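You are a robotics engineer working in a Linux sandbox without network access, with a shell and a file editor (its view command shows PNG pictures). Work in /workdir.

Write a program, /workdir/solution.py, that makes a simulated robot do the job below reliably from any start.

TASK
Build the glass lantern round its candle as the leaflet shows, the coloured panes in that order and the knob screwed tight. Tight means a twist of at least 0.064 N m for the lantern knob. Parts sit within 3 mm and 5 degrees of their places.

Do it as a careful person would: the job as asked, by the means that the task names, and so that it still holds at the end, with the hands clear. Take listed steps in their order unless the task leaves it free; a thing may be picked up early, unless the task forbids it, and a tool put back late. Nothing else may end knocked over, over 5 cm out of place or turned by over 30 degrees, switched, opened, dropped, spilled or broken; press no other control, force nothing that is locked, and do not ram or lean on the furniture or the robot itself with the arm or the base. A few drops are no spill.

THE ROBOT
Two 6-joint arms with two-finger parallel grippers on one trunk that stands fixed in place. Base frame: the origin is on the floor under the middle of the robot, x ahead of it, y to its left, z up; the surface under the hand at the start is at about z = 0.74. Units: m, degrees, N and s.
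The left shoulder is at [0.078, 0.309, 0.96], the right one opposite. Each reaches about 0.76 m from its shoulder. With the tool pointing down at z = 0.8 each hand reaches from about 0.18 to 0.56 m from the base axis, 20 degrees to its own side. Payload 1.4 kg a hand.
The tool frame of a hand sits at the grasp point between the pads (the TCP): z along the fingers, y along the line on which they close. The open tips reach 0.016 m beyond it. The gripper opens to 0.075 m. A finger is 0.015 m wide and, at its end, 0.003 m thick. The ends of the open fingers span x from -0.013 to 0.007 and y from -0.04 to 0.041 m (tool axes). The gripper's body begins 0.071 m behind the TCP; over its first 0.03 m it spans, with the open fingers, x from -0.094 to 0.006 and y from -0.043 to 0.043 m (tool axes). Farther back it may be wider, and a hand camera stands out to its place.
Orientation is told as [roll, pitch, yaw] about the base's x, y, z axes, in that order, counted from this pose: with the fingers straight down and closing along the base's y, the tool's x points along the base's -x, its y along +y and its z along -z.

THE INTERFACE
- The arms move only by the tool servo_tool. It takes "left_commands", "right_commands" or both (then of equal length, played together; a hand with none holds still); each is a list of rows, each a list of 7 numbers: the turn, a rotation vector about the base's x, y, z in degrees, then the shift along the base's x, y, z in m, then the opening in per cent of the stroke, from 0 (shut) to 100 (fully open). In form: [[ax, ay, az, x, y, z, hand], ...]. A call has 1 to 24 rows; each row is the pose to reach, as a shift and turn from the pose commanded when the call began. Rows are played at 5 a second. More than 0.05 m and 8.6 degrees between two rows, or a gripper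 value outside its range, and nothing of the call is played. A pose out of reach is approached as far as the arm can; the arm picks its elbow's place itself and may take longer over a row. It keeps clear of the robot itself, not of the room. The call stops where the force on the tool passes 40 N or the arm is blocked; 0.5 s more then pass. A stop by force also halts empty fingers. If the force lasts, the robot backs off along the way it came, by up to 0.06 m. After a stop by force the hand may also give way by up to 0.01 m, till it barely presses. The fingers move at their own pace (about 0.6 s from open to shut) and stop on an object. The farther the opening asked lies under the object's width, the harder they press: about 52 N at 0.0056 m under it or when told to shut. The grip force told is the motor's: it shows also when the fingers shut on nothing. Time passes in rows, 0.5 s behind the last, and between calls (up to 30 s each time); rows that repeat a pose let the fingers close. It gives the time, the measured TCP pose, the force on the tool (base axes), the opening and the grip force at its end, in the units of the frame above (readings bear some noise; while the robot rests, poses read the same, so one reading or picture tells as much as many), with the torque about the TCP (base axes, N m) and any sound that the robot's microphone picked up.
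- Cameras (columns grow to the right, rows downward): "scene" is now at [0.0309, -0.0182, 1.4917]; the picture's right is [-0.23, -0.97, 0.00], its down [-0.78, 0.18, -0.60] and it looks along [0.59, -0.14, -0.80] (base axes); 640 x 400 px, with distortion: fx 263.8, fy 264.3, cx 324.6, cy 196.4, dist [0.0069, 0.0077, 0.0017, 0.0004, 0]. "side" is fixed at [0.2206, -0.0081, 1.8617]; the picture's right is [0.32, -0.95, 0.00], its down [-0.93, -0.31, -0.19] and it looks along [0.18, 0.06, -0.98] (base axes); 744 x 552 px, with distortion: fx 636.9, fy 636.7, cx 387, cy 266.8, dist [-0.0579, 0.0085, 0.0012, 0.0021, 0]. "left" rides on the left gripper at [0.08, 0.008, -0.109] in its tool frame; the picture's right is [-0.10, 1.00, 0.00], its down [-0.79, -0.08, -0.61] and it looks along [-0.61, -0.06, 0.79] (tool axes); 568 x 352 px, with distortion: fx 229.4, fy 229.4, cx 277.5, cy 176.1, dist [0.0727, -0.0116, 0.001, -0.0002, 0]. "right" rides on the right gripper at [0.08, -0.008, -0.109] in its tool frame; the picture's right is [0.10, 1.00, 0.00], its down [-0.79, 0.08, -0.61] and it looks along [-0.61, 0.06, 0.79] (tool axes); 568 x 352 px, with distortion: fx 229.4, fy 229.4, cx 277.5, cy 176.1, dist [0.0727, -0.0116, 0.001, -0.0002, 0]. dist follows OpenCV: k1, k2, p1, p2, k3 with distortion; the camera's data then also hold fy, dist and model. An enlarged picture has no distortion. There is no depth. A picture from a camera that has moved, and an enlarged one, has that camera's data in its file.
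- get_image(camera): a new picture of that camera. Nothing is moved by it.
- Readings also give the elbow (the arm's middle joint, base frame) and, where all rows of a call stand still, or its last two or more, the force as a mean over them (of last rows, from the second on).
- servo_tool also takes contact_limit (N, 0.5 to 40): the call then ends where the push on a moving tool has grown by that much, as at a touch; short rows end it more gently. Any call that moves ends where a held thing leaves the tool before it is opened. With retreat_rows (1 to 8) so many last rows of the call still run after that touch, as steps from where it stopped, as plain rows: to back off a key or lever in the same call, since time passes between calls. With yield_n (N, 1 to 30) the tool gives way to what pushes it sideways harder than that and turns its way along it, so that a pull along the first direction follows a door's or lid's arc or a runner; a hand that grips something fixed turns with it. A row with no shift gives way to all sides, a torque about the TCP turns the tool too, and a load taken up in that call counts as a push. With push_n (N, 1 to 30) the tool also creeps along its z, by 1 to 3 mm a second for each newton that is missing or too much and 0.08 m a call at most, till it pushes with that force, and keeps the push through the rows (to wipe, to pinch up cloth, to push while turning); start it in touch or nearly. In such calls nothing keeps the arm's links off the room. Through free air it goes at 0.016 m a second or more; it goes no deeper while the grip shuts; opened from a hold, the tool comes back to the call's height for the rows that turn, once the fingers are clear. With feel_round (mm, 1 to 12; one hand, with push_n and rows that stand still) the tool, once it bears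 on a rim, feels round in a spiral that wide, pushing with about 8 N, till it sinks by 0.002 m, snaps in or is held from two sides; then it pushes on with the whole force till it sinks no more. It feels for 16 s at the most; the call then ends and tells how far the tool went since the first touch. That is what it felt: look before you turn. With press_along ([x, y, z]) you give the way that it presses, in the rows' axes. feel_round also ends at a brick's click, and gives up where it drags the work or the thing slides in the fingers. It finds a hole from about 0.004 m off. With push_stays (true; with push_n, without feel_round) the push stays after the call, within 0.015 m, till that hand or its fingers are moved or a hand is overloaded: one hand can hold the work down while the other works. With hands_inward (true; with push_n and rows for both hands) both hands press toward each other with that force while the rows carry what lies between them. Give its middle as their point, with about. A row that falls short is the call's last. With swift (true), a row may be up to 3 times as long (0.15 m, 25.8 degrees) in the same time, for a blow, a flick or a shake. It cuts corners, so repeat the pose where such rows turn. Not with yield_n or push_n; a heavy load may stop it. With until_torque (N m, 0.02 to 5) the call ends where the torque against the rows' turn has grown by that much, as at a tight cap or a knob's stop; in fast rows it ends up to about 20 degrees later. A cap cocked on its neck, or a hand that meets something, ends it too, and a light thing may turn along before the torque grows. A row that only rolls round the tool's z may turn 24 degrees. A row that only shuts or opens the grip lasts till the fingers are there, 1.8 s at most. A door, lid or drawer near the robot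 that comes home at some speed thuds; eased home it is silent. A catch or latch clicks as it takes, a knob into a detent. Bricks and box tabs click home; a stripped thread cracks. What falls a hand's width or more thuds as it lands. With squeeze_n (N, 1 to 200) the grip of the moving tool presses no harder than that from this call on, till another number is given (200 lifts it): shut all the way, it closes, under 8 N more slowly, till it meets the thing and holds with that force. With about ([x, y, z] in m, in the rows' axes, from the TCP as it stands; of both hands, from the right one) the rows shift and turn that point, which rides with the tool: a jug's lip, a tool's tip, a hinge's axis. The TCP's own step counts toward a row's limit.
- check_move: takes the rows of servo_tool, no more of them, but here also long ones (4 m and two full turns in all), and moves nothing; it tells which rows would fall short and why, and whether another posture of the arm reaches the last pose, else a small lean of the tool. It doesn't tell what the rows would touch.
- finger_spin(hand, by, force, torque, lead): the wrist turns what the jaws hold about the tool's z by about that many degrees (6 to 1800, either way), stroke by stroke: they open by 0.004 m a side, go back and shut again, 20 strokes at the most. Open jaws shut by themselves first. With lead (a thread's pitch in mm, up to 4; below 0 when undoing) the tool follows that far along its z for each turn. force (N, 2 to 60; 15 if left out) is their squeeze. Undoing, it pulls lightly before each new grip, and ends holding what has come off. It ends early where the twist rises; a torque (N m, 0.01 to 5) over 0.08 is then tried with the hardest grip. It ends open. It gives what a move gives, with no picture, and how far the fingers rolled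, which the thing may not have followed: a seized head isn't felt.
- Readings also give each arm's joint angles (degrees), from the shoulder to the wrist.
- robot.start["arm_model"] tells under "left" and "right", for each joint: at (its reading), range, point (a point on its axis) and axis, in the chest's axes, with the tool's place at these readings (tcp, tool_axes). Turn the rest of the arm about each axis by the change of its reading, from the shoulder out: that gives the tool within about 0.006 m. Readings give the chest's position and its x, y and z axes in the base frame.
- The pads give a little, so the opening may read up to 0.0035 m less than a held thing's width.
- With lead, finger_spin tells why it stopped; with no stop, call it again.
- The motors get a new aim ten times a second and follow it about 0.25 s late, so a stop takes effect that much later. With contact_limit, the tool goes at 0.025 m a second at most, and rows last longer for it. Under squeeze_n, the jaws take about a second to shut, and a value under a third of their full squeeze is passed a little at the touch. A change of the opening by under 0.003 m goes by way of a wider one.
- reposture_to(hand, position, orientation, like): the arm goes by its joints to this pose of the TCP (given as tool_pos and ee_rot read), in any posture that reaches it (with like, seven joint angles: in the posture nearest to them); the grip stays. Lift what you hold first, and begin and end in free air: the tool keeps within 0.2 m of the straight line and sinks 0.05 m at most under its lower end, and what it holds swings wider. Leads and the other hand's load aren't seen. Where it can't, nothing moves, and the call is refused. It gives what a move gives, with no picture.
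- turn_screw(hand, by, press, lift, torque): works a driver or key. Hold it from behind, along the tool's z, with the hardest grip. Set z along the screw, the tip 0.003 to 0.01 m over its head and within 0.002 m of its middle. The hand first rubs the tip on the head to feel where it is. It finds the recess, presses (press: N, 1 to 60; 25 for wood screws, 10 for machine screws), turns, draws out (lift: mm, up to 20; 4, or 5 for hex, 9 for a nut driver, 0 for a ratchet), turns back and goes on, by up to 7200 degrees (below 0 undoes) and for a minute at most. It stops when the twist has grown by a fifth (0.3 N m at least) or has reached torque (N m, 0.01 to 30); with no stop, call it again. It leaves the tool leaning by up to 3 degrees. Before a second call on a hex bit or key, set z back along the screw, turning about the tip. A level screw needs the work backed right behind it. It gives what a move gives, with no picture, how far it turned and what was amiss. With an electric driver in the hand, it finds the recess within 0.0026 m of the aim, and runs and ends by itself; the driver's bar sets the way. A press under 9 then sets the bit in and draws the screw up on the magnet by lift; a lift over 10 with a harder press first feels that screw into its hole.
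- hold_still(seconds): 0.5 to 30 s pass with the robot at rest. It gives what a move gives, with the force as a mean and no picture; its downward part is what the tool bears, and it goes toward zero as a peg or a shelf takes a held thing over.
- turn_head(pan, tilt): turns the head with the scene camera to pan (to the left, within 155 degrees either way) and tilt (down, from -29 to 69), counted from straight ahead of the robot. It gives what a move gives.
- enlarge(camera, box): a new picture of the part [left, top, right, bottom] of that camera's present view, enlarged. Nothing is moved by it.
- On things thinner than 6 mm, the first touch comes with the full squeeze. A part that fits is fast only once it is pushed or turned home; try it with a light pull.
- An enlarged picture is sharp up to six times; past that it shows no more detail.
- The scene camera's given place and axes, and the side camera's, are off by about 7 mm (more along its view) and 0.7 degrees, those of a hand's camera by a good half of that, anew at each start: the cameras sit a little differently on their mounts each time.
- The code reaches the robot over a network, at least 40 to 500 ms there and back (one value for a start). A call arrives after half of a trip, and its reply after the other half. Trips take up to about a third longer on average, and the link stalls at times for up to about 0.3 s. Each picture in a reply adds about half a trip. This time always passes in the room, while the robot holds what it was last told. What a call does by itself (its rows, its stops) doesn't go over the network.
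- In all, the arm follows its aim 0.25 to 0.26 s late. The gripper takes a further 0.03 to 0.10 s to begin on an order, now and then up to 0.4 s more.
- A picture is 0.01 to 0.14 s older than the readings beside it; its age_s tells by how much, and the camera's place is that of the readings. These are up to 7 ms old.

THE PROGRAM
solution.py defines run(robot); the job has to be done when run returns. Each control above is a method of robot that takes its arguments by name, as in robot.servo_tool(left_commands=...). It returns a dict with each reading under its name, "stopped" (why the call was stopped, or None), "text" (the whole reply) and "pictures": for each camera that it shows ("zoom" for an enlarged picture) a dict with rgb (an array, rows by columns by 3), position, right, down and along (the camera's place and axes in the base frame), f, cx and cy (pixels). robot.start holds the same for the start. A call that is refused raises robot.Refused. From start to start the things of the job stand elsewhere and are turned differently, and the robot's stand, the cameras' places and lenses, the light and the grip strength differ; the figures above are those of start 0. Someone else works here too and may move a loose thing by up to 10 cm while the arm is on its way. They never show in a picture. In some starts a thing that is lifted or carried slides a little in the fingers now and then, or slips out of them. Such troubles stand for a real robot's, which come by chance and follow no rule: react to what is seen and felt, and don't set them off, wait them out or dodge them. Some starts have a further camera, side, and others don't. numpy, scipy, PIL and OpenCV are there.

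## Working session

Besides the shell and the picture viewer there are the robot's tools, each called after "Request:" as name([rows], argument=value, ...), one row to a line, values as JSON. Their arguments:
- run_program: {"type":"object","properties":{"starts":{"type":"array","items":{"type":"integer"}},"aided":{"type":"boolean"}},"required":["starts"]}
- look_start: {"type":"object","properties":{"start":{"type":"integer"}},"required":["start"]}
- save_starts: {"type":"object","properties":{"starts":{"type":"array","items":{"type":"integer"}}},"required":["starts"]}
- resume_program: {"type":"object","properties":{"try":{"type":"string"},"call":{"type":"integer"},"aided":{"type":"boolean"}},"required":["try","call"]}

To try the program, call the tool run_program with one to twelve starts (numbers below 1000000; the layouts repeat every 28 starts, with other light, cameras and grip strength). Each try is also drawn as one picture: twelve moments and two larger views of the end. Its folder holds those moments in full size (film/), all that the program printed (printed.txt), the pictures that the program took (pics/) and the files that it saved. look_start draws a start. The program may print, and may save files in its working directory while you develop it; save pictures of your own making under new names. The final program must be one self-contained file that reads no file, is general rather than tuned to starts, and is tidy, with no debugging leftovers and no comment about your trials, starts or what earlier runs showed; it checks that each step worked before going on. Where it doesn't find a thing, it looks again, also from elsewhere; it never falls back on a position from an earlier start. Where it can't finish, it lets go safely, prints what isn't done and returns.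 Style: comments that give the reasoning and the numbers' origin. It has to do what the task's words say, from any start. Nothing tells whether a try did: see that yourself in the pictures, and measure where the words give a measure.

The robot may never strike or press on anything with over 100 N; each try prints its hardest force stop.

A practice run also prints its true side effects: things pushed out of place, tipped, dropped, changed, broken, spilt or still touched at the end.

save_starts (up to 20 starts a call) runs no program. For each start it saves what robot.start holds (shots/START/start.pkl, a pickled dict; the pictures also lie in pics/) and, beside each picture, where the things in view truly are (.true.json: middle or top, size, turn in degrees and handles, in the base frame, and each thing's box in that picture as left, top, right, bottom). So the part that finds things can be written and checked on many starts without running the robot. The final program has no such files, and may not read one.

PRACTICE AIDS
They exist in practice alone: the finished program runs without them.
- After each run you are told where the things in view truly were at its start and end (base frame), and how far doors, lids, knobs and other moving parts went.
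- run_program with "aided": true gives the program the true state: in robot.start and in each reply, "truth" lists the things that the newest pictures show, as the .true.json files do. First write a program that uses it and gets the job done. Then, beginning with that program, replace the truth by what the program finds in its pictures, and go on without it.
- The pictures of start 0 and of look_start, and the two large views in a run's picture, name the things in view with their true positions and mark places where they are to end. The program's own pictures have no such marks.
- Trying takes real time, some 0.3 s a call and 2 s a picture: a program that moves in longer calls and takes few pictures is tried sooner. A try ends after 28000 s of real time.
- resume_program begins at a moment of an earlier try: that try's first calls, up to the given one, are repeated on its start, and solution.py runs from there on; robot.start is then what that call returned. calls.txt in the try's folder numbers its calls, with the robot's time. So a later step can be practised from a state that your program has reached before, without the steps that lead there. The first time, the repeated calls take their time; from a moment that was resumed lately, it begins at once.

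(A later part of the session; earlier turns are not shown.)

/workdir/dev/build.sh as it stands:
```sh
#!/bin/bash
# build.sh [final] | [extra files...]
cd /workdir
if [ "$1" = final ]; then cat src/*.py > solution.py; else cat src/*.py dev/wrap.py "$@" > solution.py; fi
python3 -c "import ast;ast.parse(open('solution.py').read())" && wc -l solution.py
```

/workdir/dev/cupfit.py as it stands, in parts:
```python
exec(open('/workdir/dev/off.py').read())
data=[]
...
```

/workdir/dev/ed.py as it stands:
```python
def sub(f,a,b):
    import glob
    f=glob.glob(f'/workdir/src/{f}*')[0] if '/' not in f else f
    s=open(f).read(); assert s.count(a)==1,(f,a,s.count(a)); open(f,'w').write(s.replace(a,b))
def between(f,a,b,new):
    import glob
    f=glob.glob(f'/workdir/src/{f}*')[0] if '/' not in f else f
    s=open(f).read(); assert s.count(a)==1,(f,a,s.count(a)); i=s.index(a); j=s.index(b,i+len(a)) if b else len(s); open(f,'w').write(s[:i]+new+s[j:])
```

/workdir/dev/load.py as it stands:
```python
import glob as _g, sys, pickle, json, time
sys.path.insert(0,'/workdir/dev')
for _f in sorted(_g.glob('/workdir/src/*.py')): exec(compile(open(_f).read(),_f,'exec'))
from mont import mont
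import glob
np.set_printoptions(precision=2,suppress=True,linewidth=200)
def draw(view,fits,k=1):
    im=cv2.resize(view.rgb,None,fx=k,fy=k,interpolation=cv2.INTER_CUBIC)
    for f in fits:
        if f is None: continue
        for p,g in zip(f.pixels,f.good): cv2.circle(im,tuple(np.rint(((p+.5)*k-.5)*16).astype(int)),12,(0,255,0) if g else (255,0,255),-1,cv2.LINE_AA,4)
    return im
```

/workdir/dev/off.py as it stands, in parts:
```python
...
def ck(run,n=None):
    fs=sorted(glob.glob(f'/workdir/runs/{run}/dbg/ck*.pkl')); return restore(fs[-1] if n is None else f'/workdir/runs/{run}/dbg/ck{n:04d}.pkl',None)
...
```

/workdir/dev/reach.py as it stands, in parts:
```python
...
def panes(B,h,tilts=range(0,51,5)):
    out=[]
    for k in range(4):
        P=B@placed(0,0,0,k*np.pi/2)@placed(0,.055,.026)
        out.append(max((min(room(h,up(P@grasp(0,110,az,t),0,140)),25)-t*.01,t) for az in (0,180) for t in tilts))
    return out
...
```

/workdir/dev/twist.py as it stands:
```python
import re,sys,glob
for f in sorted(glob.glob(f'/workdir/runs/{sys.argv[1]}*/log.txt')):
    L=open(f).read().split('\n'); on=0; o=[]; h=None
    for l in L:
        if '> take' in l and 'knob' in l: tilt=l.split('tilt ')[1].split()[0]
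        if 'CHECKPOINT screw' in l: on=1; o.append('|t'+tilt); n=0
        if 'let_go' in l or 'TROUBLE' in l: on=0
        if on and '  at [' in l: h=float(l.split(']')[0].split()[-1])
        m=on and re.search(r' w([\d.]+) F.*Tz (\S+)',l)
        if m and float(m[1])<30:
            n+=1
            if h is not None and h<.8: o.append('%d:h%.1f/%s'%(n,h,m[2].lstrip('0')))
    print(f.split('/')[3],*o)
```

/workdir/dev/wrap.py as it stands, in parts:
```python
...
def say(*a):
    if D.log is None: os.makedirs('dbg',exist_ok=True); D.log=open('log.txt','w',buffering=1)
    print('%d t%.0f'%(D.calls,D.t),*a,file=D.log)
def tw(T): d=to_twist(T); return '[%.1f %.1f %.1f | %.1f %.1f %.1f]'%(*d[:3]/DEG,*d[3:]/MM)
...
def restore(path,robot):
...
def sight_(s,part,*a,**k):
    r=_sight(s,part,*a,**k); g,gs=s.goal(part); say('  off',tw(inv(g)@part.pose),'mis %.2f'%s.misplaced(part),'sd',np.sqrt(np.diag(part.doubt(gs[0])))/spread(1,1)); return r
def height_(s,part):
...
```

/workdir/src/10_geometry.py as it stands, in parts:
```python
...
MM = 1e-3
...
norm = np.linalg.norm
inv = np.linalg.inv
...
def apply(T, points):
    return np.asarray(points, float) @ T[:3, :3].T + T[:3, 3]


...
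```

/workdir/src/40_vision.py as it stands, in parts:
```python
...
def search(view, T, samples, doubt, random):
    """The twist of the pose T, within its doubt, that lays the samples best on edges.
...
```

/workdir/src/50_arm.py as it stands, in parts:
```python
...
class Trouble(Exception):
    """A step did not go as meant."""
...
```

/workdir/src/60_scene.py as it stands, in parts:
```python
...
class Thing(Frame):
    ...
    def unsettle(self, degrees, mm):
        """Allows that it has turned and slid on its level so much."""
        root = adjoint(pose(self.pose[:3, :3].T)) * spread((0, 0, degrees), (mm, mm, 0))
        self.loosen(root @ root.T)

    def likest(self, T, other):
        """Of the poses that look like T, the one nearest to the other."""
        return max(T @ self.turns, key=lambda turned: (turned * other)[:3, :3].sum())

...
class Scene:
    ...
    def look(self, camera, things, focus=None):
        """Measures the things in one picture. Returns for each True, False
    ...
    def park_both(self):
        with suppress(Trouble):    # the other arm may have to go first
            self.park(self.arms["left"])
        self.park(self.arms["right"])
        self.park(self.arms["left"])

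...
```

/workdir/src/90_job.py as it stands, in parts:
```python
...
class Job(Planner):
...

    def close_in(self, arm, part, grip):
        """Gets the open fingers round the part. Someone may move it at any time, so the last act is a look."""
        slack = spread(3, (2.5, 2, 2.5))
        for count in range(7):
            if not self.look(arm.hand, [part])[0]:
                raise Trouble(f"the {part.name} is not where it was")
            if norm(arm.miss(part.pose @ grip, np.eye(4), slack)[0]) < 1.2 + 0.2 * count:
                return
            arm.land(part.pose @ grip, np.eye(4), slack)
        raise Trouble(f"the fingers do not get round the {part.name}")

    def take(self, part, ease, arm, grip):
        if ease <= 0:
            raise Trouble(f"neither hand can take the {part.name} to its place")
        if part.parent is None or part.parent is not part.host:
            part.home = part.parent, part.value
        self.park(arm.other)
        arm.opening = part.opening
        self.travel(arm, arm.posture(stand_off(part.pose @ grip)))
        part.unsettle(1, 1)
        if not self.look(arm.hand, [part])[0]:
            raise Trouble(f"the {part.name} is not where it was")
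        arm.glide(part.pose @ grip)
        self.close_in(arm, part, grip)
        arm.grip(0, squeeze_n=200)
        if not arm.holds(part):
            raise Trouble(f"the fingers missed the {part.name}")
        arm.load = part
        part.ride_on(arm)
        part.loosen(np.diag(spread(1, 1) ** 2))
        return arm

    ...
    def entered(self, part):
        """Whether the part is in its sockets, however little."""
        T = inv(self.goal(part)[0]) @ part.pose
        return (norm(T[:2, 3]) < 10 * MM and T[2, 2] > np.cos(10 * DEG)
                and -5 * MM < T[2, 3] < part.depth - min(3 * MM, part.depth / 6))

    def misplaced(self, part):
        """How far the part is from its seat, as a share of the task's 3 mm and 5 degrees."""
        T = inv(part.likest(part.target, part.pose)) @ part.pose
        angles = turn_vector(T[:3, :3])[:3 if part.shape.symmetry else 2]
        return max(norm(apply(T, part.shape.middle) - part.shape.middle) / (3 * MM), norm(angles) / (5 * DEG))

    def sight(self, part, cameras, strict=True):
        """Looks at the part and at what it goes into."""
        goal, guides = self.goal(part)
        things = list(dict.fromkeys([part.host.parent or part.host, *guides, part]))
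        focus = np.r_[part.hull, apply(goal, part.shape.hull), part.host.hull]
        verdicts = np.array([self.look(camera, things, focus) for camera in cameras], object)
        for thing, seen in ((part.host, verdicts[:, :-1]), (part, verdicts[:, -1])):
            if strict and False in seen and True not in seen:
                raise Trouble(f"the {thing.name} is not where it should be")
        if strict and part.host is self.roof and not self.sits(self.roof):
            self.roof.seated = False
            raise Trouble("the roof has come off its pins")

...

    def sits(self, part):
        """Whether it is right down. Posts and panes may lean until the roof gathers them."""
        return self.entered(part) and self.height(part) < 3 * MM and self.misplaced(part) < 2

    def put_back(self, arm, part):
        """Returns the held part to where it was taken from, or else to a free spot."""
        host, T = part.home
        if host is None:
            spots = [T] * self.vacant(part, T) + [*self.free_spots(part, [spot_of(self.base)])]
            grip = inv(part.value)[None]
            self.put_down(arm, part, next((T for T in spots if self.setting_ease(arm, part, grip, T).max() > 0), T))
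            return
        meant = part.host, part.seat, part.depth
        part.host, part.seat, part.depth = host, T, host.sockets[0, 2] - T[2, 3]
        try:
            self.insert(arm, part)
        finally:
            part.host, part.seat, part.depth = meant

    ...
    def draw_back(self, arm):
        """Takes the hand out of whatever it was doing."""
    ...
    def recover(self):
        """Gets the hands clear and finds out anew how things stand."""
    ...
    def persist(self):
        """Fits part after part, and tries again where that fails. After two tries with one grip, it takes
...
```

```bash
cd /workdir; ls dev; grep -l restore dev/*.py; grep -E "CHECKPOINT|TROUBLE|ROBOT" runs/029_start125/log.txt | tail -20; grep -E "CHECKPOINT|TROUBLE|ROBOT" runs/029_start128/log.txt | sed -n 18,32p; cat dev/ed.py; df -h /workdir | tail -1
```

```text
build.sh
cal0.py
creep.py
crop.py
cupfit.py
dims.py
ed.py
fing.py
heights.py
id1.py
id2.pkl
id2.py
id3.py
id4.py
kin0.py
lib.py
load.py
mock.py
mock.sh
mont.py
off.py
p28.sh
plan28.py
reach.py
reach2.py
reach3.py
show.sh
summ.py
t_find.py
twist.py
wrap.py
dev/off.py
dev/wrap.py
273 t453 CHECKPOINT enter left post 1
296 t480 CHECKPOINT fit_part blue pane
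304 t495 CHECKPOINT enter left blue pane
341 t548 CHECKPOINT fit_part green pane
351 t569 CHECKPOINT enter left green pane
387 t635 CHECKPOINT fit_part yellow pane
397 t654 CHECKPOINT enter left yellow pane
427 t700 CHECKPOINT fit_part red pane
436 t714 CHECKPOINT enter left red pane
464 t760 CHECKPOINT fit_part roof
476 t786 CHECKPOINT enter left roof
525 t861 CHECKPOINT fit_part knob
539 t895 CHECKPOINT enter left knob
560 t934 CHECKPOINT screw left knob
566 t946 TROUBLE in screw left knob : the roof has come off its pins
566 t946 CHECKPOINT recover
574 t957 CHECKPOINT fit_part roof
583 t974 CHECKPOINT enter left roof
639 t1049 CHECKPOINT fit_part knob
651 t1075 CHECKPOINT screw left knob
451 t830 CHECKPOINT fit_part yellow pane
463 t860 CHECKPOINT enter left yellow pane
493 t919 TROUBLE in fit_part yellow pane : the yellow pane does not sit right
493 t919 CHECKPOINT recover
502 t934 CHECKPOINT fit_part yellow pane
508 t948 TROUBLE in fit_part yellow pane : the yellow pane is not where it was
508 t948 CHECKPOINT recover
518 t965 CHECKPOINT fit_part yellow pane
524 t978 TROUBLE in fit_part yellow pane : the yellow pane is not where it was
524 t978 CHECKPOINT recover
534 t995 CHECKPOINT fit_part yellow pane
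540 t1009 TROUBLE in fit_part yellow pane : the yellow pane is not where it was
540 t1009 CHECKPOINT recover
550 t1026 CHECKPOINT fit_part yellow pane
556 t1040 TROUBLE in fit_part yellow pane : the yellow pane is not where it was
def sub(f,a,b):
    import glob
    f=glob.glob(f'/workdir/src/{f}*')[0] if '/' not in f else f
    s=open(f).read(); assert s.count(a)==1,(f,a,s.count(a)); open(f,'w').write(s.replace(a,b))
def between(f,a,b,new):
    import glob
    f=glob.glob(f'/workdir/src/{f}*')[0] if '/' not in f else f
    s=open(f).read(); assert s.count(a)==1,(f,a,s.count(a)); i=s.index(a); j=s.index(b,i+len(a)) if b else len(s); open(f,'w').write(s[:i]+new+s[j:])
/dev/vda        252G   12G   70G  15% /
```

```bash
cd /workdir; awk '$1>=514 && $1<=526' runs/029_start125/log.txt | cut -c1-330; echo ....; awk '$1>=560 && $1<=584' runs/029_start125/log.txt | cut -c1-260; echo ...;  awk '$1>=630 && $1<=640' runs/029_start125/log.txt | cut -c1-330; sed -n 520,528p runs/029_start125/calls.txt | cut -c1-100
```

```text
514 t851   at [1.0 -0.8 0.2 | 0.1 -0.2 2.6] F[0.6, -1.1, -0.3]
515 t851   look left base:None post_3:None post_2:None post_4:None post_1:None roof:0.95/397[0.2 0.1 0.1 | -0.1 0.0 0.1]
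516 t851   look scene base:0.98/82[-0.0 0.0 -0.0 | -0.0 -0.0 -0.0] post_3:0.99/91[0.0 -0.0 0.0 | 0.0 0.0 -0.0] post_2:None post_4:0.90/42[-0.0 0.0 -0.0 | -0.0 -0.1 -0.0] post_1:0.93/109[0.0 0.0 0.0 | -0.0 0.0 0.0] roof:0.85/360[0.0 0.0 0.0 | -0.1 -0.3 -0.1]
517 t851   look right base:1.00/35[-0.0 0.0 -0.0 | 0.0 -0.0 -0.0] post_3:0.98/252[-0.0 -0.0 -0.0 | 0.0 0.0 -0.0] post_2:0.90/97[-0.0 0.0 -0.0 | 0.1 0.0 0.0] JUMP-post_2:1.00/78[3.7 2.4 -1.0 | -0.1 -0.1 0.4] post_4:None post_1:0.96/189[-0.0 -0.0 -0.0 | 0.0 -0.0 0.0] roof:0.92/355[0.1 0.0 0.0 | -0.0 -0.2 0.4]
517 t851   off [1.2 -0.7 -0.7 | 1.3 -0.9 5.2] mis 1.14 sd [0.05 0.04 0.1  0.11 0.12 0.08]
517 t851 > lower left roof
518 t854   pursue l [506 103 951] err [-2.1  0.8  4.7] [-0.2 -1.  -0.3] F [-1.9, 0.9, -2.3] [0.02, -0.01, 0.0]
519 t856   pursue l [508 102 950] err [ 0.1 -0.2  3.6] [-0.2 -0.4  0.1] F [-1.5, 1.1, -1.7] [0.08, 0.08, -0.03]
519 t856 > let_go left roof base
520 t857   move l [508 101 951] err [ 0.4 -0.6  1.6] dq [ 0.01 -0.01 -0.26  0.14 -0.18 -0.08] w33.1 F [-0.2, -0.3, -2.3] Tz 0.03
521 t858   at [0.3 -0.5 -0.5 | 3.1 -0.9 5.1]
522 t861   move l [503 109 998] err [ -2.   -2.5 -10. ] dq [-0.43  0.5   1.19 -0.82  0.29  0.59] w50.9 F [-0.2, 0.0, -0.7] Tz -0.01
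523 t861   look left base:None post_3:None post_2:None post_4:None post_1:None roof:0.94/324[-0.4 0.5 0.0 | -0.7 -0.2 0.2]
524 t861   look right base:1.00/35[0.0 -0.0 0.0 | 0.1 0.3 0.1] post_3:0.98/246[-0.0 -0.0 0.1 | 0.1 0.0 -0.0] post_2:0.95/61[-0.0 -0.0 -0.2 | -0.4 0.2 -0.0] post_4:None post_1:0.97/191[-0.0 -0.0 -0.0 | 0.0 0.0 -0.0] roof:0.92/377[0.1 -0.0 0.1 | -0.3 0.7 0.5]
525 t861   look scene base:0.98/82[-0.0 0.0 -0.0 | 0.0 -0.1 -0.0] post_3:0.98/87[0.0 -0.0 0.0 | 0.0 0.0 -0.0] post_2:None post_4:1.00/51[-0.0 0.0 -0.0 | 0.0 -0.1 -0.0] post_1:0.94/109[-0.0 0.0 0.0 | -0.0 -0.0 0.0] roof:0.85/436[-0.0 -0.0 -0.0 | 0.3 -0.6 -0.2]
525 t861   off [0.1 -0.1 -0.4 | 2.7 -0.7 3.0] mis 0.54 sd [0.04 0.05 0.11 0.12 0.13 0.09]
525 t861   at [0.1 -0.1 -0.4 | 2.7 -0.7 3.0]
525 t861 CHECKPOINT fit_part knob
526 t861   look scene base:0.99/74[-0.0 0.0 -0.0 | 0.0 -0.0 -0.0] pane_holder:0.99/110[0.0 0.0 -0.0 | 0.0 -0.1 0.0] post_holder:0.96/121[0.0 -0.0 0.0 | -0.0 0.0 0.0] knob:0.72/138[-0.0 -0.0 0.0 | 0.0 -0.0 -0.0]
526 t861 > take left knob ease 0.74 tilt 45 pad [ 0.  0. 16.] q [ -46.   33.   42. -120.   -3.   -2.]
....
560 t934   look scene base:0.93/27[-0.0 0.0 -0.0 | -0.0 -0.0 -0.0] roof:0.80/357[-0.2 -0.0 0.0 | -0.1 1.1 0.1] knob:None
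560 t934   off [-0.5 -0.1 3.0 | 1.3 -1.3 6.3] mis 2.16 sd [0.38 0.36 3.34 0.33 0.36 0.15]
560 t934 CHECKPOINT screw left knob
562 t941   move l [504 103 979] err [-2.4 -2.   0.5] dq [-0.44 -0.61  0.83 -0.66  0.52  0.72] w27.6 F [0.9, -1.5, 0.1] Tz 0.01
564 t946   move l [505  98 984] err [-1.4  1.9  3.2] dq [ 0.24 -0.77  0.45  0.01 -0.46 -0.32] w53.4 F [-1.5, 0.6, -0.7] Tz -0.01
565 t946   look left base:None roof:0.95/296[-0.3 0.6 -0.8 | -0.3 -1.3 -1.1] knob:0.91/129[0.2 -0.3 0.0 | 0.1 -0.3 -0.7]
566 t946   look scene base:0.93/28[-0.0 0.0 0.0 | -0.0 -0.0 -0.0] roof:0.81/431[-0.1 0.1 -0.0 | -1.0 -0.9 -0.2] knob:None
566 t946   at [0.2 -0.6 -1.1 | 1.9 -1.7 3.3]
566 t946 TROUBLE in screw left knob : the roof has come off its pins
566 t946 CHECKPOINT recover
567 t949   move l [505  98 984] err [-0.1 -0.  -0.8] dq [-0.    0.05  0.07 -0.02 -0.02 -0.01] w53.4 F [0.7, 0.0, -0.1] Tz -0.01
569 t949   look scene base:0.99/74[-0.0 0.0 -0.0 | 0.0 -0.0 -0.0] pane_holder:0.94/36[0.0 0.0 0.0 | -0.0 -0.0 -0.0] post_holder:0.93/92[0.0 -0.0 0.0 | -0.0 0.0 0.0]
571 t957   move l [ 208  538 1065] err [-0.   2.2 -1.4] dq [ 0.35  0.7  -0.32  0.05 -0.32 -0.49] w53.4 F [0.8, 0.7, 0.4] Tz 0.04
572 t957   look scene base:0.99/74[-0.0 0.0 -0.0 | 0.0 -0.0 -0.0] pane_holder:0.97/116[0.0 0.0 -0.0 | 0.0 -0.0 0.0] post_holder:0.97/122[0.0 -0.0 0.0 | -0.0 0.0 0.0]
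572 t957 > locate roof
573 t957   look scene roof:0.85/585[-0.3 0.6 0.0 | -0.2 -0.5 0.0]
573 t957   at [-0.0 -0.0 -1.0 | 1.6 -2.2 3.3]
573 t957 > locate knob
574 t957   look scene knob:0.82/142[0.4 0.1 -0.0 | -0.4 -0.3 -1.8]
574 t957 CHECKPOINT fit_part roof
575 t957   look scene base:0.99/74[-0.0 0.0 -0.0 | 0.0 -0.0 -0.0] pane_holder:0.97/116[0.0 -0.0 -0.0 | 0.0 -0.0 0.0] post_holder:0.97/122[0.0 -0.0 0.0 | -0.0 0.0 0.0]
575 t957 > take left roof ease 0.85 tilt 35 pad [ 0.  0. 55.] q [-31.  33. -18. -36.  27.  49.]
577 t964   move l [ 488   89 1012] err [-4.4 -2.   5.1] dq [-0.61 -1.39  1.18 -0.45  0.33 -0.12] w50.9 F [-1.0, 1.5, 0.2] Tz -0.04
578 t964   look left roof:0.95/347[-0.1 0.1 -0.0 | -0.2 -0.1 -1.0]
579 t968   move l [503  95 952] err [-0.1 -0.5  1.6] dq [-0.07  0.14 -0.59  0.61  0.11  0.46] w50.9 F [0.1, 0.3, -0.7] Tz 0.0
580 t968   look left roof:0.93/423[-0.0 0.0 0.1 | -0.2 0.2 -0.6]
581 t969   at [0.0 -0.0 -1.0 | 1.7 -1.9 2.8] F[-1.4, -0.7, 0.9]
582 t972   pursue l [499  96 971] err [ -4.    1.3 -13.4] [ 0.6  2.  -0.2] F [-1.6, -0.3, -3.9] [-0.03, -0.02, -0.01]
583 t974   pursue l [503  94 980] err [-0.1 -1.  -4.5] [ 0.   1.  -0.1] F [-0.6, 0.9, -3.9] [0.0, -0.01, 0.0]
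583 t974 CHECKPOINT enter left roof
584 t974   look scene roof:0.88/345[-0.1 -0.1 -0.1 | 0.7 -0.4 -0.4]
...
630 t1039   look scene base:0.98/82[-0.0 0.0 -0.0 | 0.0 -0.0 -0.0] post_1:0.91/105[0.0 -0.0 0.0 | 0.0 0.0 0.0] post_3:0.99/91[-0.0 -0.0 0.0 | 0.0 -0.0 -0.0] post_2:None post_4:1.00/26[-0.4 0.1 0.1 | -0.0 0.0 -0.0] roof:0.84/376[-0.0 -0.0 0.0 | 0.1 -0.2 -0.1]
631 t1039   look right base:None post_1:0.96/171[-0.0 -0.0 -0.0 | 0.1 -0.0 0.0] post_3:0.93/213[-0.0 0.0 -0.1 | 0.0 -0.0 -0.0] post_2:0.97/138[0.0 -0.0 0.0 | -0.0 0.0 -0.0] post_4:None roof:0.91/299[0.0 0.1 0.0 | -0.0 0.0 -0.1]
631 t1039   off [0.6 0.6 -0.6 | -1.1 0.0 3.4] mis 1.42 sd [0.05 0.06 0.17 0.17 0.18 0.1 ]
631 t1039 > lower left roof
632 t1042   pursue l [506 105 954] err [-1.2  0.8  5.3] [-0.3 -1.   0.5] F [-1.4, 1.4, -2.8] [0.04, 0.0, 0.0]
633 t1044   pursue l [506 104 952] err [-0.8 -0.2  3.2] [-0.3 -0.4  0.2] F [-0.2, 0.5, -2.4] [0.03, 0.05, 0.0]
633 t1044 > let_go left roof base
634 t1045   move l [506 103 953] err [-0.1 -0.3  0.9] dq [-0.   -0.07 -0.05  0.03 -0.1   0.03] w32.9 F [-0.6, -0.2, -3.1] Tz -0.04
635 t1046   at [0.6 0.2 -1.6 | -0.1 1.3 1.4]
636 t1049   move l [ 504  110 1006] err [-1.1 -2.1 -8.3] dq [-0.41  0.66  0.57 -0.3   0.43  0.49] w50.9 F [-0.4, -0.3, -0.1] Tz 0.0
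637 t1049   look left base:None post_1:None post_3:None post_2:None post_4:None roof:0.97/333[-0.7 -0.2 0.1 | -0.0 -0.5 -0.7]
638 t1049   look right base:None post_1:0.94/166[-0.0 -0.0 -0.1 | 0.3 0.1 0.0] post_3:0.96/197[-0.0 -0.0 0.1 | 0.3 -0.1 0.0] post_2:0.99/137[0.0 -0.0 -0.0 | -0.5 0.3 -0.0] post_4:None roof:0.91/319[0.1 0.1 -0.0 | 0.2 0.4 -0.0]
639 t1049   look scene base:0.99/82[-0.0 0.0 0.0 | 0.0 0.2 -0.0] post_1:0.93/107[0.0 -0.0 0.0 | 0.0 0.1 0.0] post_3:0.99/86[0.0 0.0 0.0 | 0.0 0.0 -0.0] post_2:None post_4:1.00/32[-0.1 0.1 0.1 | -0.0 0.0 -0.0] roof:0.84/439[0.0 0.0 0.0 | -0.1 -0.1 0.1]
639 t1049   off [0.0 0.1 -1.6 | -0.0 1.1 0.2] mis 0.48 sd [0.05 0.05 0.16 0.17 0.17 0.12]
639 t1049   at [0.0 0.1 -1.6 | -0.0 1.1 0.2]
639 t1049 CHECKPOINT fit_part knob
640 t1049   look scene base:1.00/74[-0.0 0.0 -0.0 | 0.0 0.0 -0.0] pane_holder:0.98/116[0.0 0.0 0.0 | 0.0 0.0 0.0] post_holder:0.97/122[0.0 -0.0 0.0 | -0.0 0.0 -0.0]
640 t1049 > take left knob ease 0.88 tilt 60 pad [ 0.  0. 16.] q [-28.   8.  26. -93.   8.   5.]
520 857.3 s servo_tool
521 858.2 s servo_tool
522 861.0 s servo_tool
523 861.1 s enlarge
524 861.4 s enlarge
525 861.9 s enlarge
526 862.3 s enlarge
527 868.3 s servo_tool
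528 869.7 s servo_tool
```

```bash
cd /workdir; cp -r src /tmp/src_029; python3 - <<'E'
exec(open('/workdir/dev/ed.py').read())
sub('90','''    def close_in(self, arm, part, grip):
''','''    def check_place(self, arm, part):
        """Looks at a part that is to be taken. In its sockets too little of it
        may show; then they tell where it is."""
        if part.parent is part.host and self.entered(part):
            self.sight(part, [arm.hand])
        elif not self.look(arm.hand, [part])[0]:
            raise Trouble(f"the {part.name} is not where it was")

    def close_in(self, arm, part, grip):
''')
sub('90','''            if not self.look(arm.hand, [part])[0]:
                raise Trouble(f"the {part.name} is not where it was")
            if norm''','''            self.check_place(arm, part)
            if norm''')
sub('90','''        part.unsettle(1, 1)
        if not self.look(arm.hand, [part])[0]:
            raise Trouble(f"the {part.name} is not where it was")
''','''        part.unsettle(1, 1)
        self.check_place(arm, part)
''')
sub('90','''                and -5 * MM < T[2, 3] < part.depth''','''                and T[2, 3] < part.depth''')
sub('90','''        T = inv(part.likest(part.target, part.pose)) @ part.pose
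''','''        T = inv(part.likest(part.target, part.pose)) @ part.pose
        T[2, 3] = max(T[2, 3], 0)    # nothing gets below its seat, whatever it looks like
''')
E
cat > /tmp/x_truth.py <<'E'
def main(robot):
    r=robot.get_image(camera='scene')
    tr=r['truth']
    for t in (tr if isinstance(tr,list) else tr['things']): print({k:v for k,v in t.items() if k not in('box','size','handles')})
E
bash dev/build.sh /tmp/x_truth.py
```

```text
2241 solution.py
```

Request:
resume_program(try="029_start125", call=525, aided=true)

```text
start 125: the program ran to its end; ended at 862 s after 1 calls; force stops 0; side effects: none; picture: runs/030_start125/film.png
truly, at the start (base frame, m): lantern base middle [0.503, 0.103, 0.753], turned -77.0 degrees; grooved post middle [0.37, 0.299, 0.824], turned -94.0 degrees; grooved post middle [0.367, 0.245, 0.824], turned -94.0 degrees; grooved post middle [0.363, 0.192, 0.824], turned -94.0 degrees; grooved post middle [0.359, 0.138, 0.824], turned -94.0 degrees; red glass pane middle [0.576, 0.288, 0.809], turned 9.0 degrees; yellow glass pane middle [0.563, 0.366, 0.809], turned 9.0 degrees; green glass pane middle [0.583, 0.246, 0.809], turned 9.0 degrees; blue glass pane middle [0.57, 0.325, 0.809], turned 9.0 degrees; brass candle cup middle [0.29, 0.205, 0.756], turned 2.0 degrees; cream pillar candle middle [0.304, -0.147, 0.778], turned -98.0 degrees; lantern roof middle [0.478, -0.085, 0.776], turned -2.0 degrees; lantern knob middle [0.359, -0.007, 0.754], turned -46.0 degrees; post holder middle [0.365, 0.219, 0.752], turned -94.0 degrees; pane holder middle [0.573, 0.306, 0.754], turned -81.0 degrees; pink face cloth middle [0.38, -0.388, 0.757], its own corners [[0.374, -0.298, 0.743], [0.342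, -0.413, 0.743], [0.45, -0.417, 0.753], [0.472, -0.301, 0.743]], 42% lying open
truly, at the end (base frame, m): lantern base middle [0.497, 0.1, 0.753], turned -66.0 degrees; grooved post middle [0.525, 0.173, 0.826], turned -66.0 degrees; grooved post middle [0.47, 0.028, 0.826], turned -156.0 degrees; grooved post middle [0.57, 0.073, 0.826], turned -67.0 degrees; grooved post middle [0.425, 0.128, 0.826], turned -154.0 degrees; red glass pane middle [0.448, 0.078, 0.827], turned -66.0 degrees; yellow glass pane middle [0.52, 0.051, 0.827], turned 24.0 degrees; green glass pane middle [0.548, 0.122, 0.827], turned -66.0 degrees; blue glass pane middle [0.474, 0.151, 0.827], turned 24.0 degrees; brass candle cup middle [0.499, 0.099, 0.766], turned 36.0 degrees; cream pillar candle middle [0.499, 0.099, 0.793], turned -88.0 degrees; lantern roof middle [0.499, 0.1, 0.928], turned -66.0 degrees; lantern knob middle [0.359, -0.007, 0.754], turned -46.0 degrees; post holder middle [0.362, 0.219, 0.752], turned -94.0 degrees; pane holder middle [0.565, 0.306, 0.754], turned -81.0 degrees; leaflet middle [0.784, 0.137, 0.873], turned -90.0 degrees
{'name': 'lantern base', 'centre': [0.497, 0.1, 0.753], 'yaw': -66.0, 'tilt': 0, 'foot_top_z': [0.74, 0.766]}
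{'name': 'grooved post', 'centre': [0.525, 0.173, 0.826], 'yaw': -66.0, 'tilt': 0, 'foot_top_z': [0.751, 0.901]}
{'name': 'grooved post', 'centre': [0.47, 0.028, 0.826], 'yaw': -156.0, 'tilt': 0, 'foot_top_z': [0.751, 0.901]}
{'name': 'grooved post', 'centre': [0.57, 0.073, 0.826], 'yaw': -67.0, 'tilt': 0, 'foot_top_z': [0.751, 0.901]}
{'name': 'grooved post', 'centre': [0.425, 0.128, 0.826], 'yaw': -154.0, 'tilt': 0, 'foot_top_z': [0.751, 0.901]}
{'name': 'red glass pane', 'centre': [0.448, 0.078, 0.827], 'yaw': -66.0, 'tilt': 0, 'foot_top_z': [0.766, 0.888]}
{'name': 'yellow glass pane', 'centre': [0.52, 0.051, 0.827], 'yaw': 24.0, 'tilt': 0, 'foot_top_z': [0.766, 0.888]}
{'name': 'green glass pane', 'centre': [0.548, 0.122, 0.827], 'yaw': -66.0, 'tilt': 0, 'foot_top_z': [0.766, 0.888]}
{'name': 'blue glass pane', 'centre': [0.474, 0.151, 0.827], 'yaw': 24.0, 'tilt': 0, 'foot_top_z': [0.766, 0.888]}
{'name': 'brass candle cup', 'centre': [0.499, 0.099, 0.766], 'yaw': 36.0, 'tilt': 0, 'foot_top_z': [0.75, 0.782]}
{'name': 'cream pillar candle', 'centre': [0.499, 0.099, 0.793], 'yaw': -88.0, 'tilt': 0, 'foot_top_z': [0.755, 0.832]}
{'name': 'lantern roof', 'centre': [0.499, 0.1, 0.928], 'yaw': -66.0, 'tilt': 0, 'foot_top_z': [0.891, 0.964]}
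{'name': 'lantern knob', 'centre': [0.359, -0.007, 0.754], 'yaw': -46.0, 'tilt': 0, 'foot_top_z': [0.74, 0.768]}
{'name': 'post holder', 'centre': [0.362, 0.219, 0.752], 'yaw': -94.0, 'tilt': 0, 'foot_top_z': [0.74, 0.764]}
{'name': 'pane holder', 'centre': [0.565, 0.306, 0.754], 'yaw': -81.0, 'tilt': 0, 'foot_top_z': [0.74, 0.768]}
{'name': 'leaflet', 'centre': [0.784, 0.137, 0.873], 'yaw': -90.0, 'tilt': 0, 'foot_top_z': [0.74, 1.005]}
```

```bash
cd /workdir
cat > dev/seat.py <<'E'
import sys,re,glob,numpy as np,cv2
M={'cup':([(0,0)],16),'candle':([(0,0)],27.5),'post':([(0,0)],15),'pane':([(-47,0),(47,0)],125),'roof':([(55,55),(-55,55),(55,-55),(-55,-55)],10),'knob':([(0,0)],9)}
res={k:[] for k in M}
for n in sys.argv[1:]:
  for f in sorted(glob.glob(f'/workdir/runs/{n}_*/log.txt')):
    cur=None
    for l in open(f):
        m=re.search(r'> let_go \w+ (.*) (base|roof)$',l)
        if m: cur=[k for k in M if k in m.group(1)][0]
        if cur and '  off [' in l:
            v=np.array(re.search(r'\[(.*?)\]',l).group(1).replace('|','').split(),float)
            R=cv2.Rodrigues(np.radians(v[:3]))[0]; p=np.array([(*a,M[cur][1]) for a in M[cur][0]],float)
            o=p@R.T+v[3:]-p
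            res[cur].append((np.linalg.norm(o[:,:2],axis=1).max(),o[:,2].max(),np.hypot(*v[:2]),abs(v[2]),f.split('/')[-2])); cur=None
for k,r in res.items():
    print(k,len(r))
    for i,nm in enumerate(('lat','up','tilt','yaw')):
        s=sorted(r,key=lambda x:-x[i])[:4]; print('   ',nm,'med %.1f'%np.median([x[i] for x in r]),[(round(float(x[i]),1),x[4]) for x in s])
E
python3 dev/seat.py 027 028 029
```

```text
cup 17
    lat med 1.0 [(2.3, '028_start2'), (1.9, '029_start128'), (1.7, '029_start118'), (1.5, '028_start10')]
    up med -0.4 [(0.5, '028_start10'), (0.3, '028_start23'), (0.2, '029_start125'), (-0.0, '029_start113')]
    tilt med 0.4 [(1.7, '029_start118'), (1.2, '028_start14'), (1.1, '028_start23'), (1.0, '028_start58')]
    yaw med 0.3 [(0.8, '028_start11'), (0.7, '028_start14'), (0.7, '029_start116'), (0.5, '029_start115')]
candle 17
    lat med 0.9 [(1.8, '029_start119'), (1.5, '029_start128'), (1.3, '029_start116'), (1.2, '028_start2')]
    up med 0.5 [(1.1, '029_start128'), (1.0, '028_start14'), (0.9, '028_start39'), (0.9, '028_start33')]
    tilt med 0.1 [(0.3, '029_start116'), (0.3, '028_start10'), (0.3, '028_start14'), (0.3, '028_start2')]
    yaw med 0.2 [(0.7, '028_start14'), (0.7, '028_start58'), (0.6, '029_start115'), (0.6, '029_start127')]
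post 68
    lat med 0.4 [(2.7, '028_start23'), (1.6, '029_start113'), (1.3, '028_start14'), (1.3, '028_start2')]
    up med 0.1 [(0.9, '028_start23'), (0.9, '029_start125'), (0.9, '028_start23'), (0.9, '028_start14')]
    tilt med 0.1 [(2.6, '029_start113'), (1.6, '028_start23'), (0.8, '028_start10'), (0.7, '028_start11')]
    yaw med 0.2 [(5.1, '029_start113'), (5.1, '029_start125'), (2.1, '028_start33'), (1.7, '028_start23')]
pane 67
    lat med 1.3 [(7.5, '028_start39'), (4.4, '028_start23'), (3.2, '029_start118'), (3.2, '028_start39')]
    up med -0.1 [(2.1, '028_start2'), (1.6, '028_start23'), (1.5, '028_start10'), (0.9, '029_start125')]
    tilt med 0.4 [(1.2, '029_start119'), (1.2, '028_start10'), (1.2, '028_start2'), (1.2, '029_start121')]
    yaw med 0.2 [(5.9, '028_start39'), (2.1, '028_start39'), (1.7, '028_start23'), (1.4, '028_start23')]
roof 17
    lat med 1.1 [(4.7, '028_start23'), (3.3, '029_start125'), (3.1, '029_start125'), (1.7, '029_start116')]
    up med 1.1 [(3.2, '029_start125'), (1.6, '028_start10'), (1.4, '029_start127'), (1.4, '028_start39')]
    tilt med 0.1 [(0.3, '028_start10'), (0.3, '028_start14'), (0.2, '029_start118'), (0.2, '028_start58')]
    yaw med 0.2 [(1.6, '028_start23'), (1.6, '029_start125'), (0.4, '028_start14'), (0.4, '029_start125')]
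knob 16
    lat med 0.2 [(0.9, '029_start113'), (0.8, '028_start10'), (0.8, '029_start125'), (0.6, '029_start118')]
    up med -0.0 [(0.3, '028_start10'), (0.2, '029_start121'), (0.2, '028_start11'), (0.2, '028_start14')]
    tilt med 0.2 [(0.6, '028_start2'), (0.6, '028_start10'), (0.5, '029_start125'), (0.4, '029_start119')]
    yaw med 2.7 [(6.0, '028_start58'), (5.8, '029_start127'), (5.7, '029_start113'), (3.6, '028_start11')]
```

```bash
cd /workdir; for s in 028_start39 028_start23; do grep -A9 -E "> let_go \w+ .*(pane|roof) base" runs/$s/log.txt | grep -E "let_go|  off|JUMP" | cut -c1-420; done; grep -h -A9 -E "> let_go \w+ .*(pane) base" runs/02[89]*/log.txt | grep -oE "mis [0-9.]+" | sort -k2 -n | tail -5
```

```text
444 t815 > let_go left blue pane base
450 t821   look scene base:None post_4:None post_3:0.48/31[0.0 -0.0 0.0 | -0.0 -0.1 -0.0] JUMP-post_3:1.00/31[0.1 -0.5 -0.3 | -0.3 -0.0 -0.0] blue_pane:None
450 t821   off [-0.8 0.1 -0.4 | -1.4 -1.4 0.5] mis 0.44 sd [0.23 0.91 0.56 1.19 0.6  1.29]
502 t921 > let_go left green pane base
507 t927   look right base:1.00/58[-0.0 0.0 -0.1 | -0.2 -0.4 -0.0] post_4:0.98/137[-0.0 0.0 -0.1 | 0.0 -0.2 -0.0] post_1:0.38/32[0.0 -0.0 0.0 | -0.0 0.1 -0.0] JUMP-post_1:0.97/35[-0.1 -0.2 0.8 | 0.0 0.0 -0.0] green_pane:1.00/43[-1.0 -0.1 -0.1 | 0.1 0.6 -0.5]
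508 t927   off [-1.1 0.1 -0.2 | 0.0 0.6 -0.5] mis 0.71 sd [0.57 0.83 0.65 1.16 1.07 1.17]
546 t1003 > let_go left yellow pane base
551 t1008   look scene base:1.00/111[0.0 -0.0 -0.0 | -0.3 0.5 -0.0] post_1:0.98/140[-0.0 -0.0 -0.1 | 0.0 -0.3 -0.0] post_2:0.91/93[0.0 -0.0 0.0 | 0.0 0.1 0.0] JUMP-post_2:1.00/84[-1.2 -0.1 1.7 | -0.1 0.1 -0.0] yellow_pane:0.95/20[-0.0 0.1 0.0 | 0.0 0.0 -0.2]
551 t1008   off [-0.2 0.1 2.1 | -0.7 0.7 -0.2] mis 0.32 sd [0.49 0.79 0.31 1.16 1.03 0.46]
597 t1088 > let_go left red pane base
601 t1093   look left base:0.97/36[0.0 -0.0 0.2 | 0.8 0.7 0.2] post_3:1.00/80[0.0 0.1 -0.0 | 0.5 -0.2 0.3] post_2:0.77/171[-0.0 0.0 -0.4 | 0.2 0.1 -0.1] JUMP-post_2:0.98/172[-0.1 0.0 -2.5 | 0.3 -0.1 -0.2] red_pane:1.00/23[1.2 -0.0 0.2 | -0.0 -0.7 -0.1]
602 t1093   look right base:None post_3:0.61/33[-0.0 -0.0 -0.1 | 0.2 0.5 -0.0] JUMP-post_3:0.86/28[-1.9 -3.8 0.2 | -0.0 0.2 0.5] post_2:0.77/48[0.1 -0.0 0.2 | -0.5 1.1 0.0] red_pane:0.92/24[-0.0 -0.0 -0.0 | 0.0 0.0 -0.9]
603 t1093   off [1.1 0.2 -5.9 | 2.2 4.6 -0.6] mis 0.53 sd [0.87 0.53 2.05 1.24 2.29 0.35]
646 t1167 > let_go right roof base
652 t1172   look scene base:0.98/66[0.0 -0.0 -0.1 | -0.1 0.2 -0.0] post_3:None post_2:0.97/67[0.2 0.1 0.0 | -0.3 0.5 0.0] post_1:0.97/68[-0.0 -0.0 -0.1 | 0.1 -0.1 -0.0] post_4:None roof:0.64/430[-0.0 0.0 0.0 | 0.0 -0.1 0.1] JUMP-roof:0.89/425[-0.0 0.1 -0.0 | 0.0 -0.7 1.5]
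652 t1172   off [-0.0 0.1 -0.2 | 0.3 0.2 1.3] mis 0.66 sd [0.24 0.36 0.76 1.08 1.03 0.55]
827 t1727 > let_go left blue pane base
831 t1734   look left base:None post_3:0.99/96[0.3 0.1 -0.1 | -0.7 -0.8 -0.7] post_4:0.87/91[0.1 -0.0 0.4 | -0.4 1.4 0.0] JUMP-post_4:0.98/96[0.3 1.9 0.9 | -0.7 1.8 0.1] blue_pane:None
833 t1734   look scene base:1.00/96[-0.0 -0.0 -0.1 | -1.2 -0.2 -0.0] post_3:0.89/102[0.1 0.0 -0.0 | 0.0 -0.0 0.0] JUMP-post_3:1.00/121[0.5 0.1 -0.3 | 0.2 -1.6 -0.1] post_4:None blue_pane:None
833 t1734   off [-0.1 0.2 -1.7 | -1.3 0.5 0.7] mis 0.75 sd [0.91 0.44 1.16 1.18 1.3  0.8 ]
888 t1869 > let_go left green pane base
892 t1876   look left base:None post_2:0.97/106[0.1 0.0 0.3 | 0.9 1.1 0.2] post_4:0.83/103[0.1 -0.1 0.0 | 0.2 0.1 0.4] JUMP-post_4:1.00/92[0.4 -0.5 0.8 | 0.9 0.2 0.6] green_pane:None
894 t1876   look scene base:0.18/39[0.0 -0.0 -0.0 | 0.0 -0.0 -0.0] JUMP-base:1.00/39[0.0 0.0 -0.1 | 1.2 0.0 0.0] post_2:0.81/54[0.0 0.0 0.0 | -0.1 -0.1 0.0] JUMP-post_2:1.00/54[0.0 -0.9 -2.6 | 0.1 0.4 0.0] post_4:None green_pane:None
894 t1876   off [1.1 -0.0 -0.9 | -0.6 2.1 1.6] mis 0.76 sd [0.6  2.74 0.87 1.48 0.94 2.88]
933 t1966 > let_go left yellow pane base
938 t1972   off [-0.1 -0.0 0.0 | -0.7 -0.7 -0.1] mis 0.32 sd [0.48 0.75 0.3  1.15 1.03 0.44]
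977 t2050 > let_go left red pane base
982 t2057   look right base:None post_1:0.83/52[0.0 -0.0 0.1 | -0.8 -0.1 -0.0] JUMP-post_1:0.98/52[-0.7 -0.3 1.9 | -0.4 -0.4 0.1] post_3:0.63/62[-0.0 -0.0 0.0 | -0.0 1.3 0.0] JUMP-post_3:0.78/64[-0.6 1.0 0.2 | -0.1 0.3 -0.1] red_pane:1.00/33[0.0 0.0 -0.0 | -0.1 -0.0 -1.1]
983 t2057   off [-1.1 0.0 1.4 | -0.6 0.8 -1.2] mis 0.53 sd [0.52 0.36 0.52 1.2  1.17 0.23]
1049 t2199 > let_go right roof base
1055 t2205   look scene base:1.00/66[-0.0 -0.0 0.2 | 0.2 -0.1 -0.0] post_4:None post_3:None post_1:0.90/69[-0.1 -0.0 1.8 | 0.0 0.9 -0.5] JUMP-post_1:1.00/61[-0.3 -2.7 3.1 | -0.4 0.1 0.0] post_2:0.92/62[0.0 0.0 0.0 | -0.0 -0.0 -0.0] roof:0.52/345[-0.0 -0.0 0.0 | 0.1 -0.0 0.1] JUMP-roof:0.94/343[0.0 -0.1 0.1 | 0.7 -0.1 0.8]
1055 t2205   off [0.0 -0.0 1.6 | -2.4 1.0 1.0] mis 0.63 sd [0.32 0.33 0.45 0.91 0.86 0.6 ]
mis 1.05
mis 1.29
mis 1.54
mis 1.69
mis 1.87
```

```bash
cd /workdir; cat dev/off.py; bash dev/build.sh; cat > /tmp/s2.py <<'E'
exec(open('/workdir/dev/off.py').read())
import glob,re
res={}
for f in sorted(glob.glob('/workdir/runs/02[89]_*/log.txt')):
    run=f.split('/')[-2]
    for l in open(f):
        if 'CHECKPOINT fit_part' in l or 'CHECKPOINT recover' in l:
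            j=ck(run,int(l.split()[0]))
            for p in j.parts:
                if p.seated or (p.parent is p.host and j.entered(p)):
                    T=inv(p.likest(p.target,p.pose))@p.pose
                    g=(apply(T,p.marks)-p.marks)/MM
                    res.setdefault(re.sub(r' \d|^\w+ (?=pane)','',p.name),{}).setdefault((run,p.name),[]).append((norm(g[:,:2],axis=1).max(),g[:,2].max()))
for k,r in res.items():
    for i in (0,1):
        s=sorted([(round(float(max(x[i] for x in v)),1),a[0]) for a,v in r.items()],reverse=True)
        print(k,'lat' if i==0 else 'up',s[len(s)//2][0],s[:4])
E
python3 /tmp/s2.py
```

```text
# offline: load a checkpoint
exec(open('/workdir/dev/load.py').read())
import os; os.makedirs('/tmp/off',exist_ok=True); os.chdir('/tmp/off')
exec(open('/workdir/dev/wrap.py').read())
def say(*a): print(*a)
class Refused(Exception): pass
def ck(run,n=None):
    fs=sorted(glob.glob(f'/workdir/runs/{run}/dbg/ck*.pkl')); return restore(fs[-1] if n is None else f'/workdir/runs/{run}/dbg/ck{n:04d}.pkl',None)
def pic(run,call):
    ns=[int(l.split()[0]) for l in open(f'/workdir/runs/{run}/calls.txt') if 'enlarge' in l]
    fs=sorted(glob.glob(f'/workdir/runs/{run}/pics/*_zoom.json'),key=lambda f:int(os.path.basename(f).split('_')[0]))
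    f=fs[ns.index(call)-(len(ns)-len(fs))]; p=json.load(open(f)); p['rgb']=cv2.imread(f[:-4]+'png')[...,::-1]; return p
def relook(J,run,call,cam,things):
    p=pic(run,call); J.robot=types.SimpleNamespace(enlarge=lambda **k:{'pictures':{'zoom':p}}); D.calls=call
    return J.look(cam,things)
2237 solution.py
cup lat 1.1 [(2.2, '028_start2'), (1.8, '029_start128'), (1.5, '028_start10'), (1.4, '029_start118')]
cup up 0.1 [(0.5, '028_start10'), (0.4, '029_start113'), (0.3, '028_start23'), (0.3, '028_start2')]
candle lat 1.2 [(2.7, '028_start10'), (2.4, '028_start2'), (2.2, '029_start116'), (1.7, '029_start118')]
candle up 0.6 [(0.7, '028_start39'), (0.7, '028_start33'), (0.7, '028_start2'), (0.7, '028_start10')]
post lat 0.6 [(4.5, '028_start23'), (2.8, '028_start14'), (1.8, '028_start23'), (1.6, '029_start125')]
post up 0.3 [(1.8, '029_start125'), (1.4, '028_start58'), (1.3, '028_start23'), (1.1, '028_start23')]
pane lat 0.9 [(4.0, '029_start128'), (3.5, '029_start113'), (3.3, '028_start14'), (2.5, '028_start10')]
pane up 0.2 [(2.4, '028_start2'), (2.2, '028_start23'), (2.0, '028_start23'), (1.6, '029_start125')]
roof lat 1.1 [(1.7, '029_start116'), (1.5, '029_start125'), (1.3, '028_start2'), (1.2, '029_start119')]
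roof up 1.4 [(2.2, '029_start125'), (1.9, '028_start39'), (1.8, '028_start10'), (1.7, '028_start23')]
knob lat 1.7 [(2.0, '029_start125'), (1.7, '028_start2')]
knob up 0.1 [(5.5, '029_start125'), (0.1, '028_start2')]
```

```bash
cd /workdir; python3 - <<'E'
exec(open('/workdir/dev/ed.py').read())
between('90','''    def misplaced(self, part):''','''    def sight(''','''    def sits(self, part):
        """Whether the part is right down in all its sockets. These are measured to about 3 mm,
        and one that is missed leaves it 9 mm off or more. Posts and panes are judged by their
        feet: they may lean until the roof gathers them."""
        gaps = apply(inv(part.likest(part.target, part.pose)) @ part.pose, part.marks) - part.marks
        return self.entered(part) and norm(gaps[:, :2], axis=1).max() < 8 * MM and gaps[:, 2].max() < 5 * MM

''')
between('90','''    def sits(self, part):
        """Whether it is right down.''','''    def put_back(''','')
sub('/workdir/dev/wrap.py',"'mis %.2f'%s.misplaced(part)","'tgt',tw(inv(part.likest(part.target,part.pose))@part.pose)")
E
grep -n misplaced src/* dev/*.py; cat dev/mock.sh; cat > /tmp/x_res.py <<'E'
def main(robot):
    job=restore('/workdir/runs/029_start128/dbg/ck0493.pkl',robot)
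    job.mishaps=Trouble,robot.Refused
    job.recover()
    y=job.panes[2]
    say('yellow seated',y.seated)
    y.seated=False
    job.persist()
    for arm in job.arms.values(): job.draw_back(arm)
    job.park_both()
E
bash dev/build.sh /tmp/x_res.py
```

```text
cd /workdir; export OMP_NUM_THREADS=1; python3 dev/mock.py ${1:-0 26} > /tmp/m1.txt 2>&1 & FAIL=0.06 python3 dev/mock.py ${2:-12 23} > /tmp/m2.txt 2>&1; wait; tail -qn 25 /tmp/m1.txt /tmp/m2.txt
2243 solution.py
```

Request:
resume_program(try="029_start128", call=493)

```text
start 128: the program ran to its end; ended at 1664 s after 330 calls; force stops 0; side effects: none; picture: runs/031_start128/film.png
truly, at the start (base frame, m): lantern base middle [0.533, 0.048, 0.753], turned -103.0 degrees; grooved post middle [0.392, 0.276, 0.824], turned -98.0 degrees; grooved post middle [0.384, 0.223, 0.824], turned -98.0 degrees; grooved post middle [0.376, 0.17, 0.824], turned -98.0 degrees; grooved post middle [0.368, 0.116, 0.824], turned -98.0 degrees; red glass pane middle [0.589, 0.243, 0.809], turned -1.0 degrees; yellow glass pane middle [0.591, 0.323, 0.809], turned -1.0 degrees; green glass pane middle [0.589, 0.201, 0.809], turned -1.0 degrees; blue glass pane middle [0.59, 0.281, 0.809], turned -1.0 degrees; brass candle cup middle [0.421, -0.103, 0.756], turned 163.0 degrees; cream pillar candle middle [0.347, 0.007, 0.778], turned 56.0 degrees; lantern roof middle [0.598, -0.163, 0.776], turned 29.0 degrees; lantern knob middle [0.452, -0.207, 0.754], turned 33.0 degrees; post holder middle [0.38, 0.196, 0.752], turned -98.0 degrees; pane holder middle [0.59, 0.262, 0.754], turned -91.0 degrees; pink face cloth middle [0.43, -0.489, 0.757], its own corners [[0.424, -0.398, 0.743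], [0.391, -0.513, 0.743], [0.5, -0.517, 0.753], [0.522, -0.401, 0.743]], 42% lying open
truly, at the end (base frame, m): lantern base middle [0.375, 0.009, 0.753], turned -91.0 degrees; grooved post middle [0.318, -0.044, 0.826], turned 179.0 degrees; grooved post middle [0.321, 0.066, 0.826], turned -91.0 degrees; grooved post middle [0.431, 0.063, 0.826], turned -91.0 degrees; grooved post middle [0.428, -0.047, 0.826], turned -91.0 degrees; red glass pane middle [0.377, 0.064, 0.827], turned -2.0 degrees; yellow glass pane middle [0.32, 0.012, 0.827], turned -92.0 degrees; green glass pane middle [0.374, -0.046, 0.827], turned -2.0 degrees; blue glass pane middle [0.43, 0.008, 0.827], turned -92.0 degrees; brass candle cup middle [0.376, 0.01, 0.766], turned 161.0 degrees; cream pillar candle middle [0.375, 0.01, 0.793], turned 54.0 degrees; lantern roof middle [0.375, 0.009, 0.928], turned -2.0 degrees; lantern knob middle [0.375, 0.009, 0.969], turned 106.0 degrees; purple votive candle middle [0.374, -0.64, 0.774], turned -90.0 degrees; pink face cloth middle [0.43, -0.489, 0.757], its own corners [[0.424, -0.398, 0.743], [0.391, -0.513, 0.743], [0.5, -0.517, 0.753], [0.522, -0.401, 0.743]], 42% lying open; purple votive candle middle [0.374, -0.715, 0.774], turned -90.0 degrees
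```

```bash
cd /workdir; grep -E "CHECKPOINT|TROUBLE|ROBOT|> take|seated" runs/031_start128/log.txt | cut -c1-200; python3 dev/twist.py 031
```

```text
493 t0 CHECKPOINT recover
502 t934 yellow seated True
502 t934 CHECKPOINT fit_part yellow pane
503 t934 > take right yellow pane ease 0.89 tilt 25 pad [ 0.  0. 95.] q [ 45.  24.  15. -58.  17.  41.]
510 t956 CHECKPOINT enter right yellow pane
538 t1010 CHECKPOINT fit_part red pane
541 t1010 > take left red pane ease 0.89 tilt 25 pad [ 0. -0. 95.] q [ -6.  51. -25. -50.   0.   5.]
553 t1044 CHECKPOINT enter left red pane
593 t1117 CHECKPOINT fit_part roof
596 t1117 > take right roof ease 0.96 tilt 30 pad [ 0.  0. 55.] q [ 12.  57. -23. -62.   8.  15.]
605 t1142 CHECKPOINT enter right roof
631 t1186 CHECKPOINT fit_part knob
632 t1186 > take right knob ease 0.82 tilt 45 pad [ 0.  0. 16.] q [  10.   33.   47. -123.    6.    6.]
642 t1213 CHECKPOINT enter right knob
662 t1250 CHECKPOINT screw right knob
031_start128 |t45 23:h0.5/.04 24:h0.2/.38 25:h0.3/.41
```

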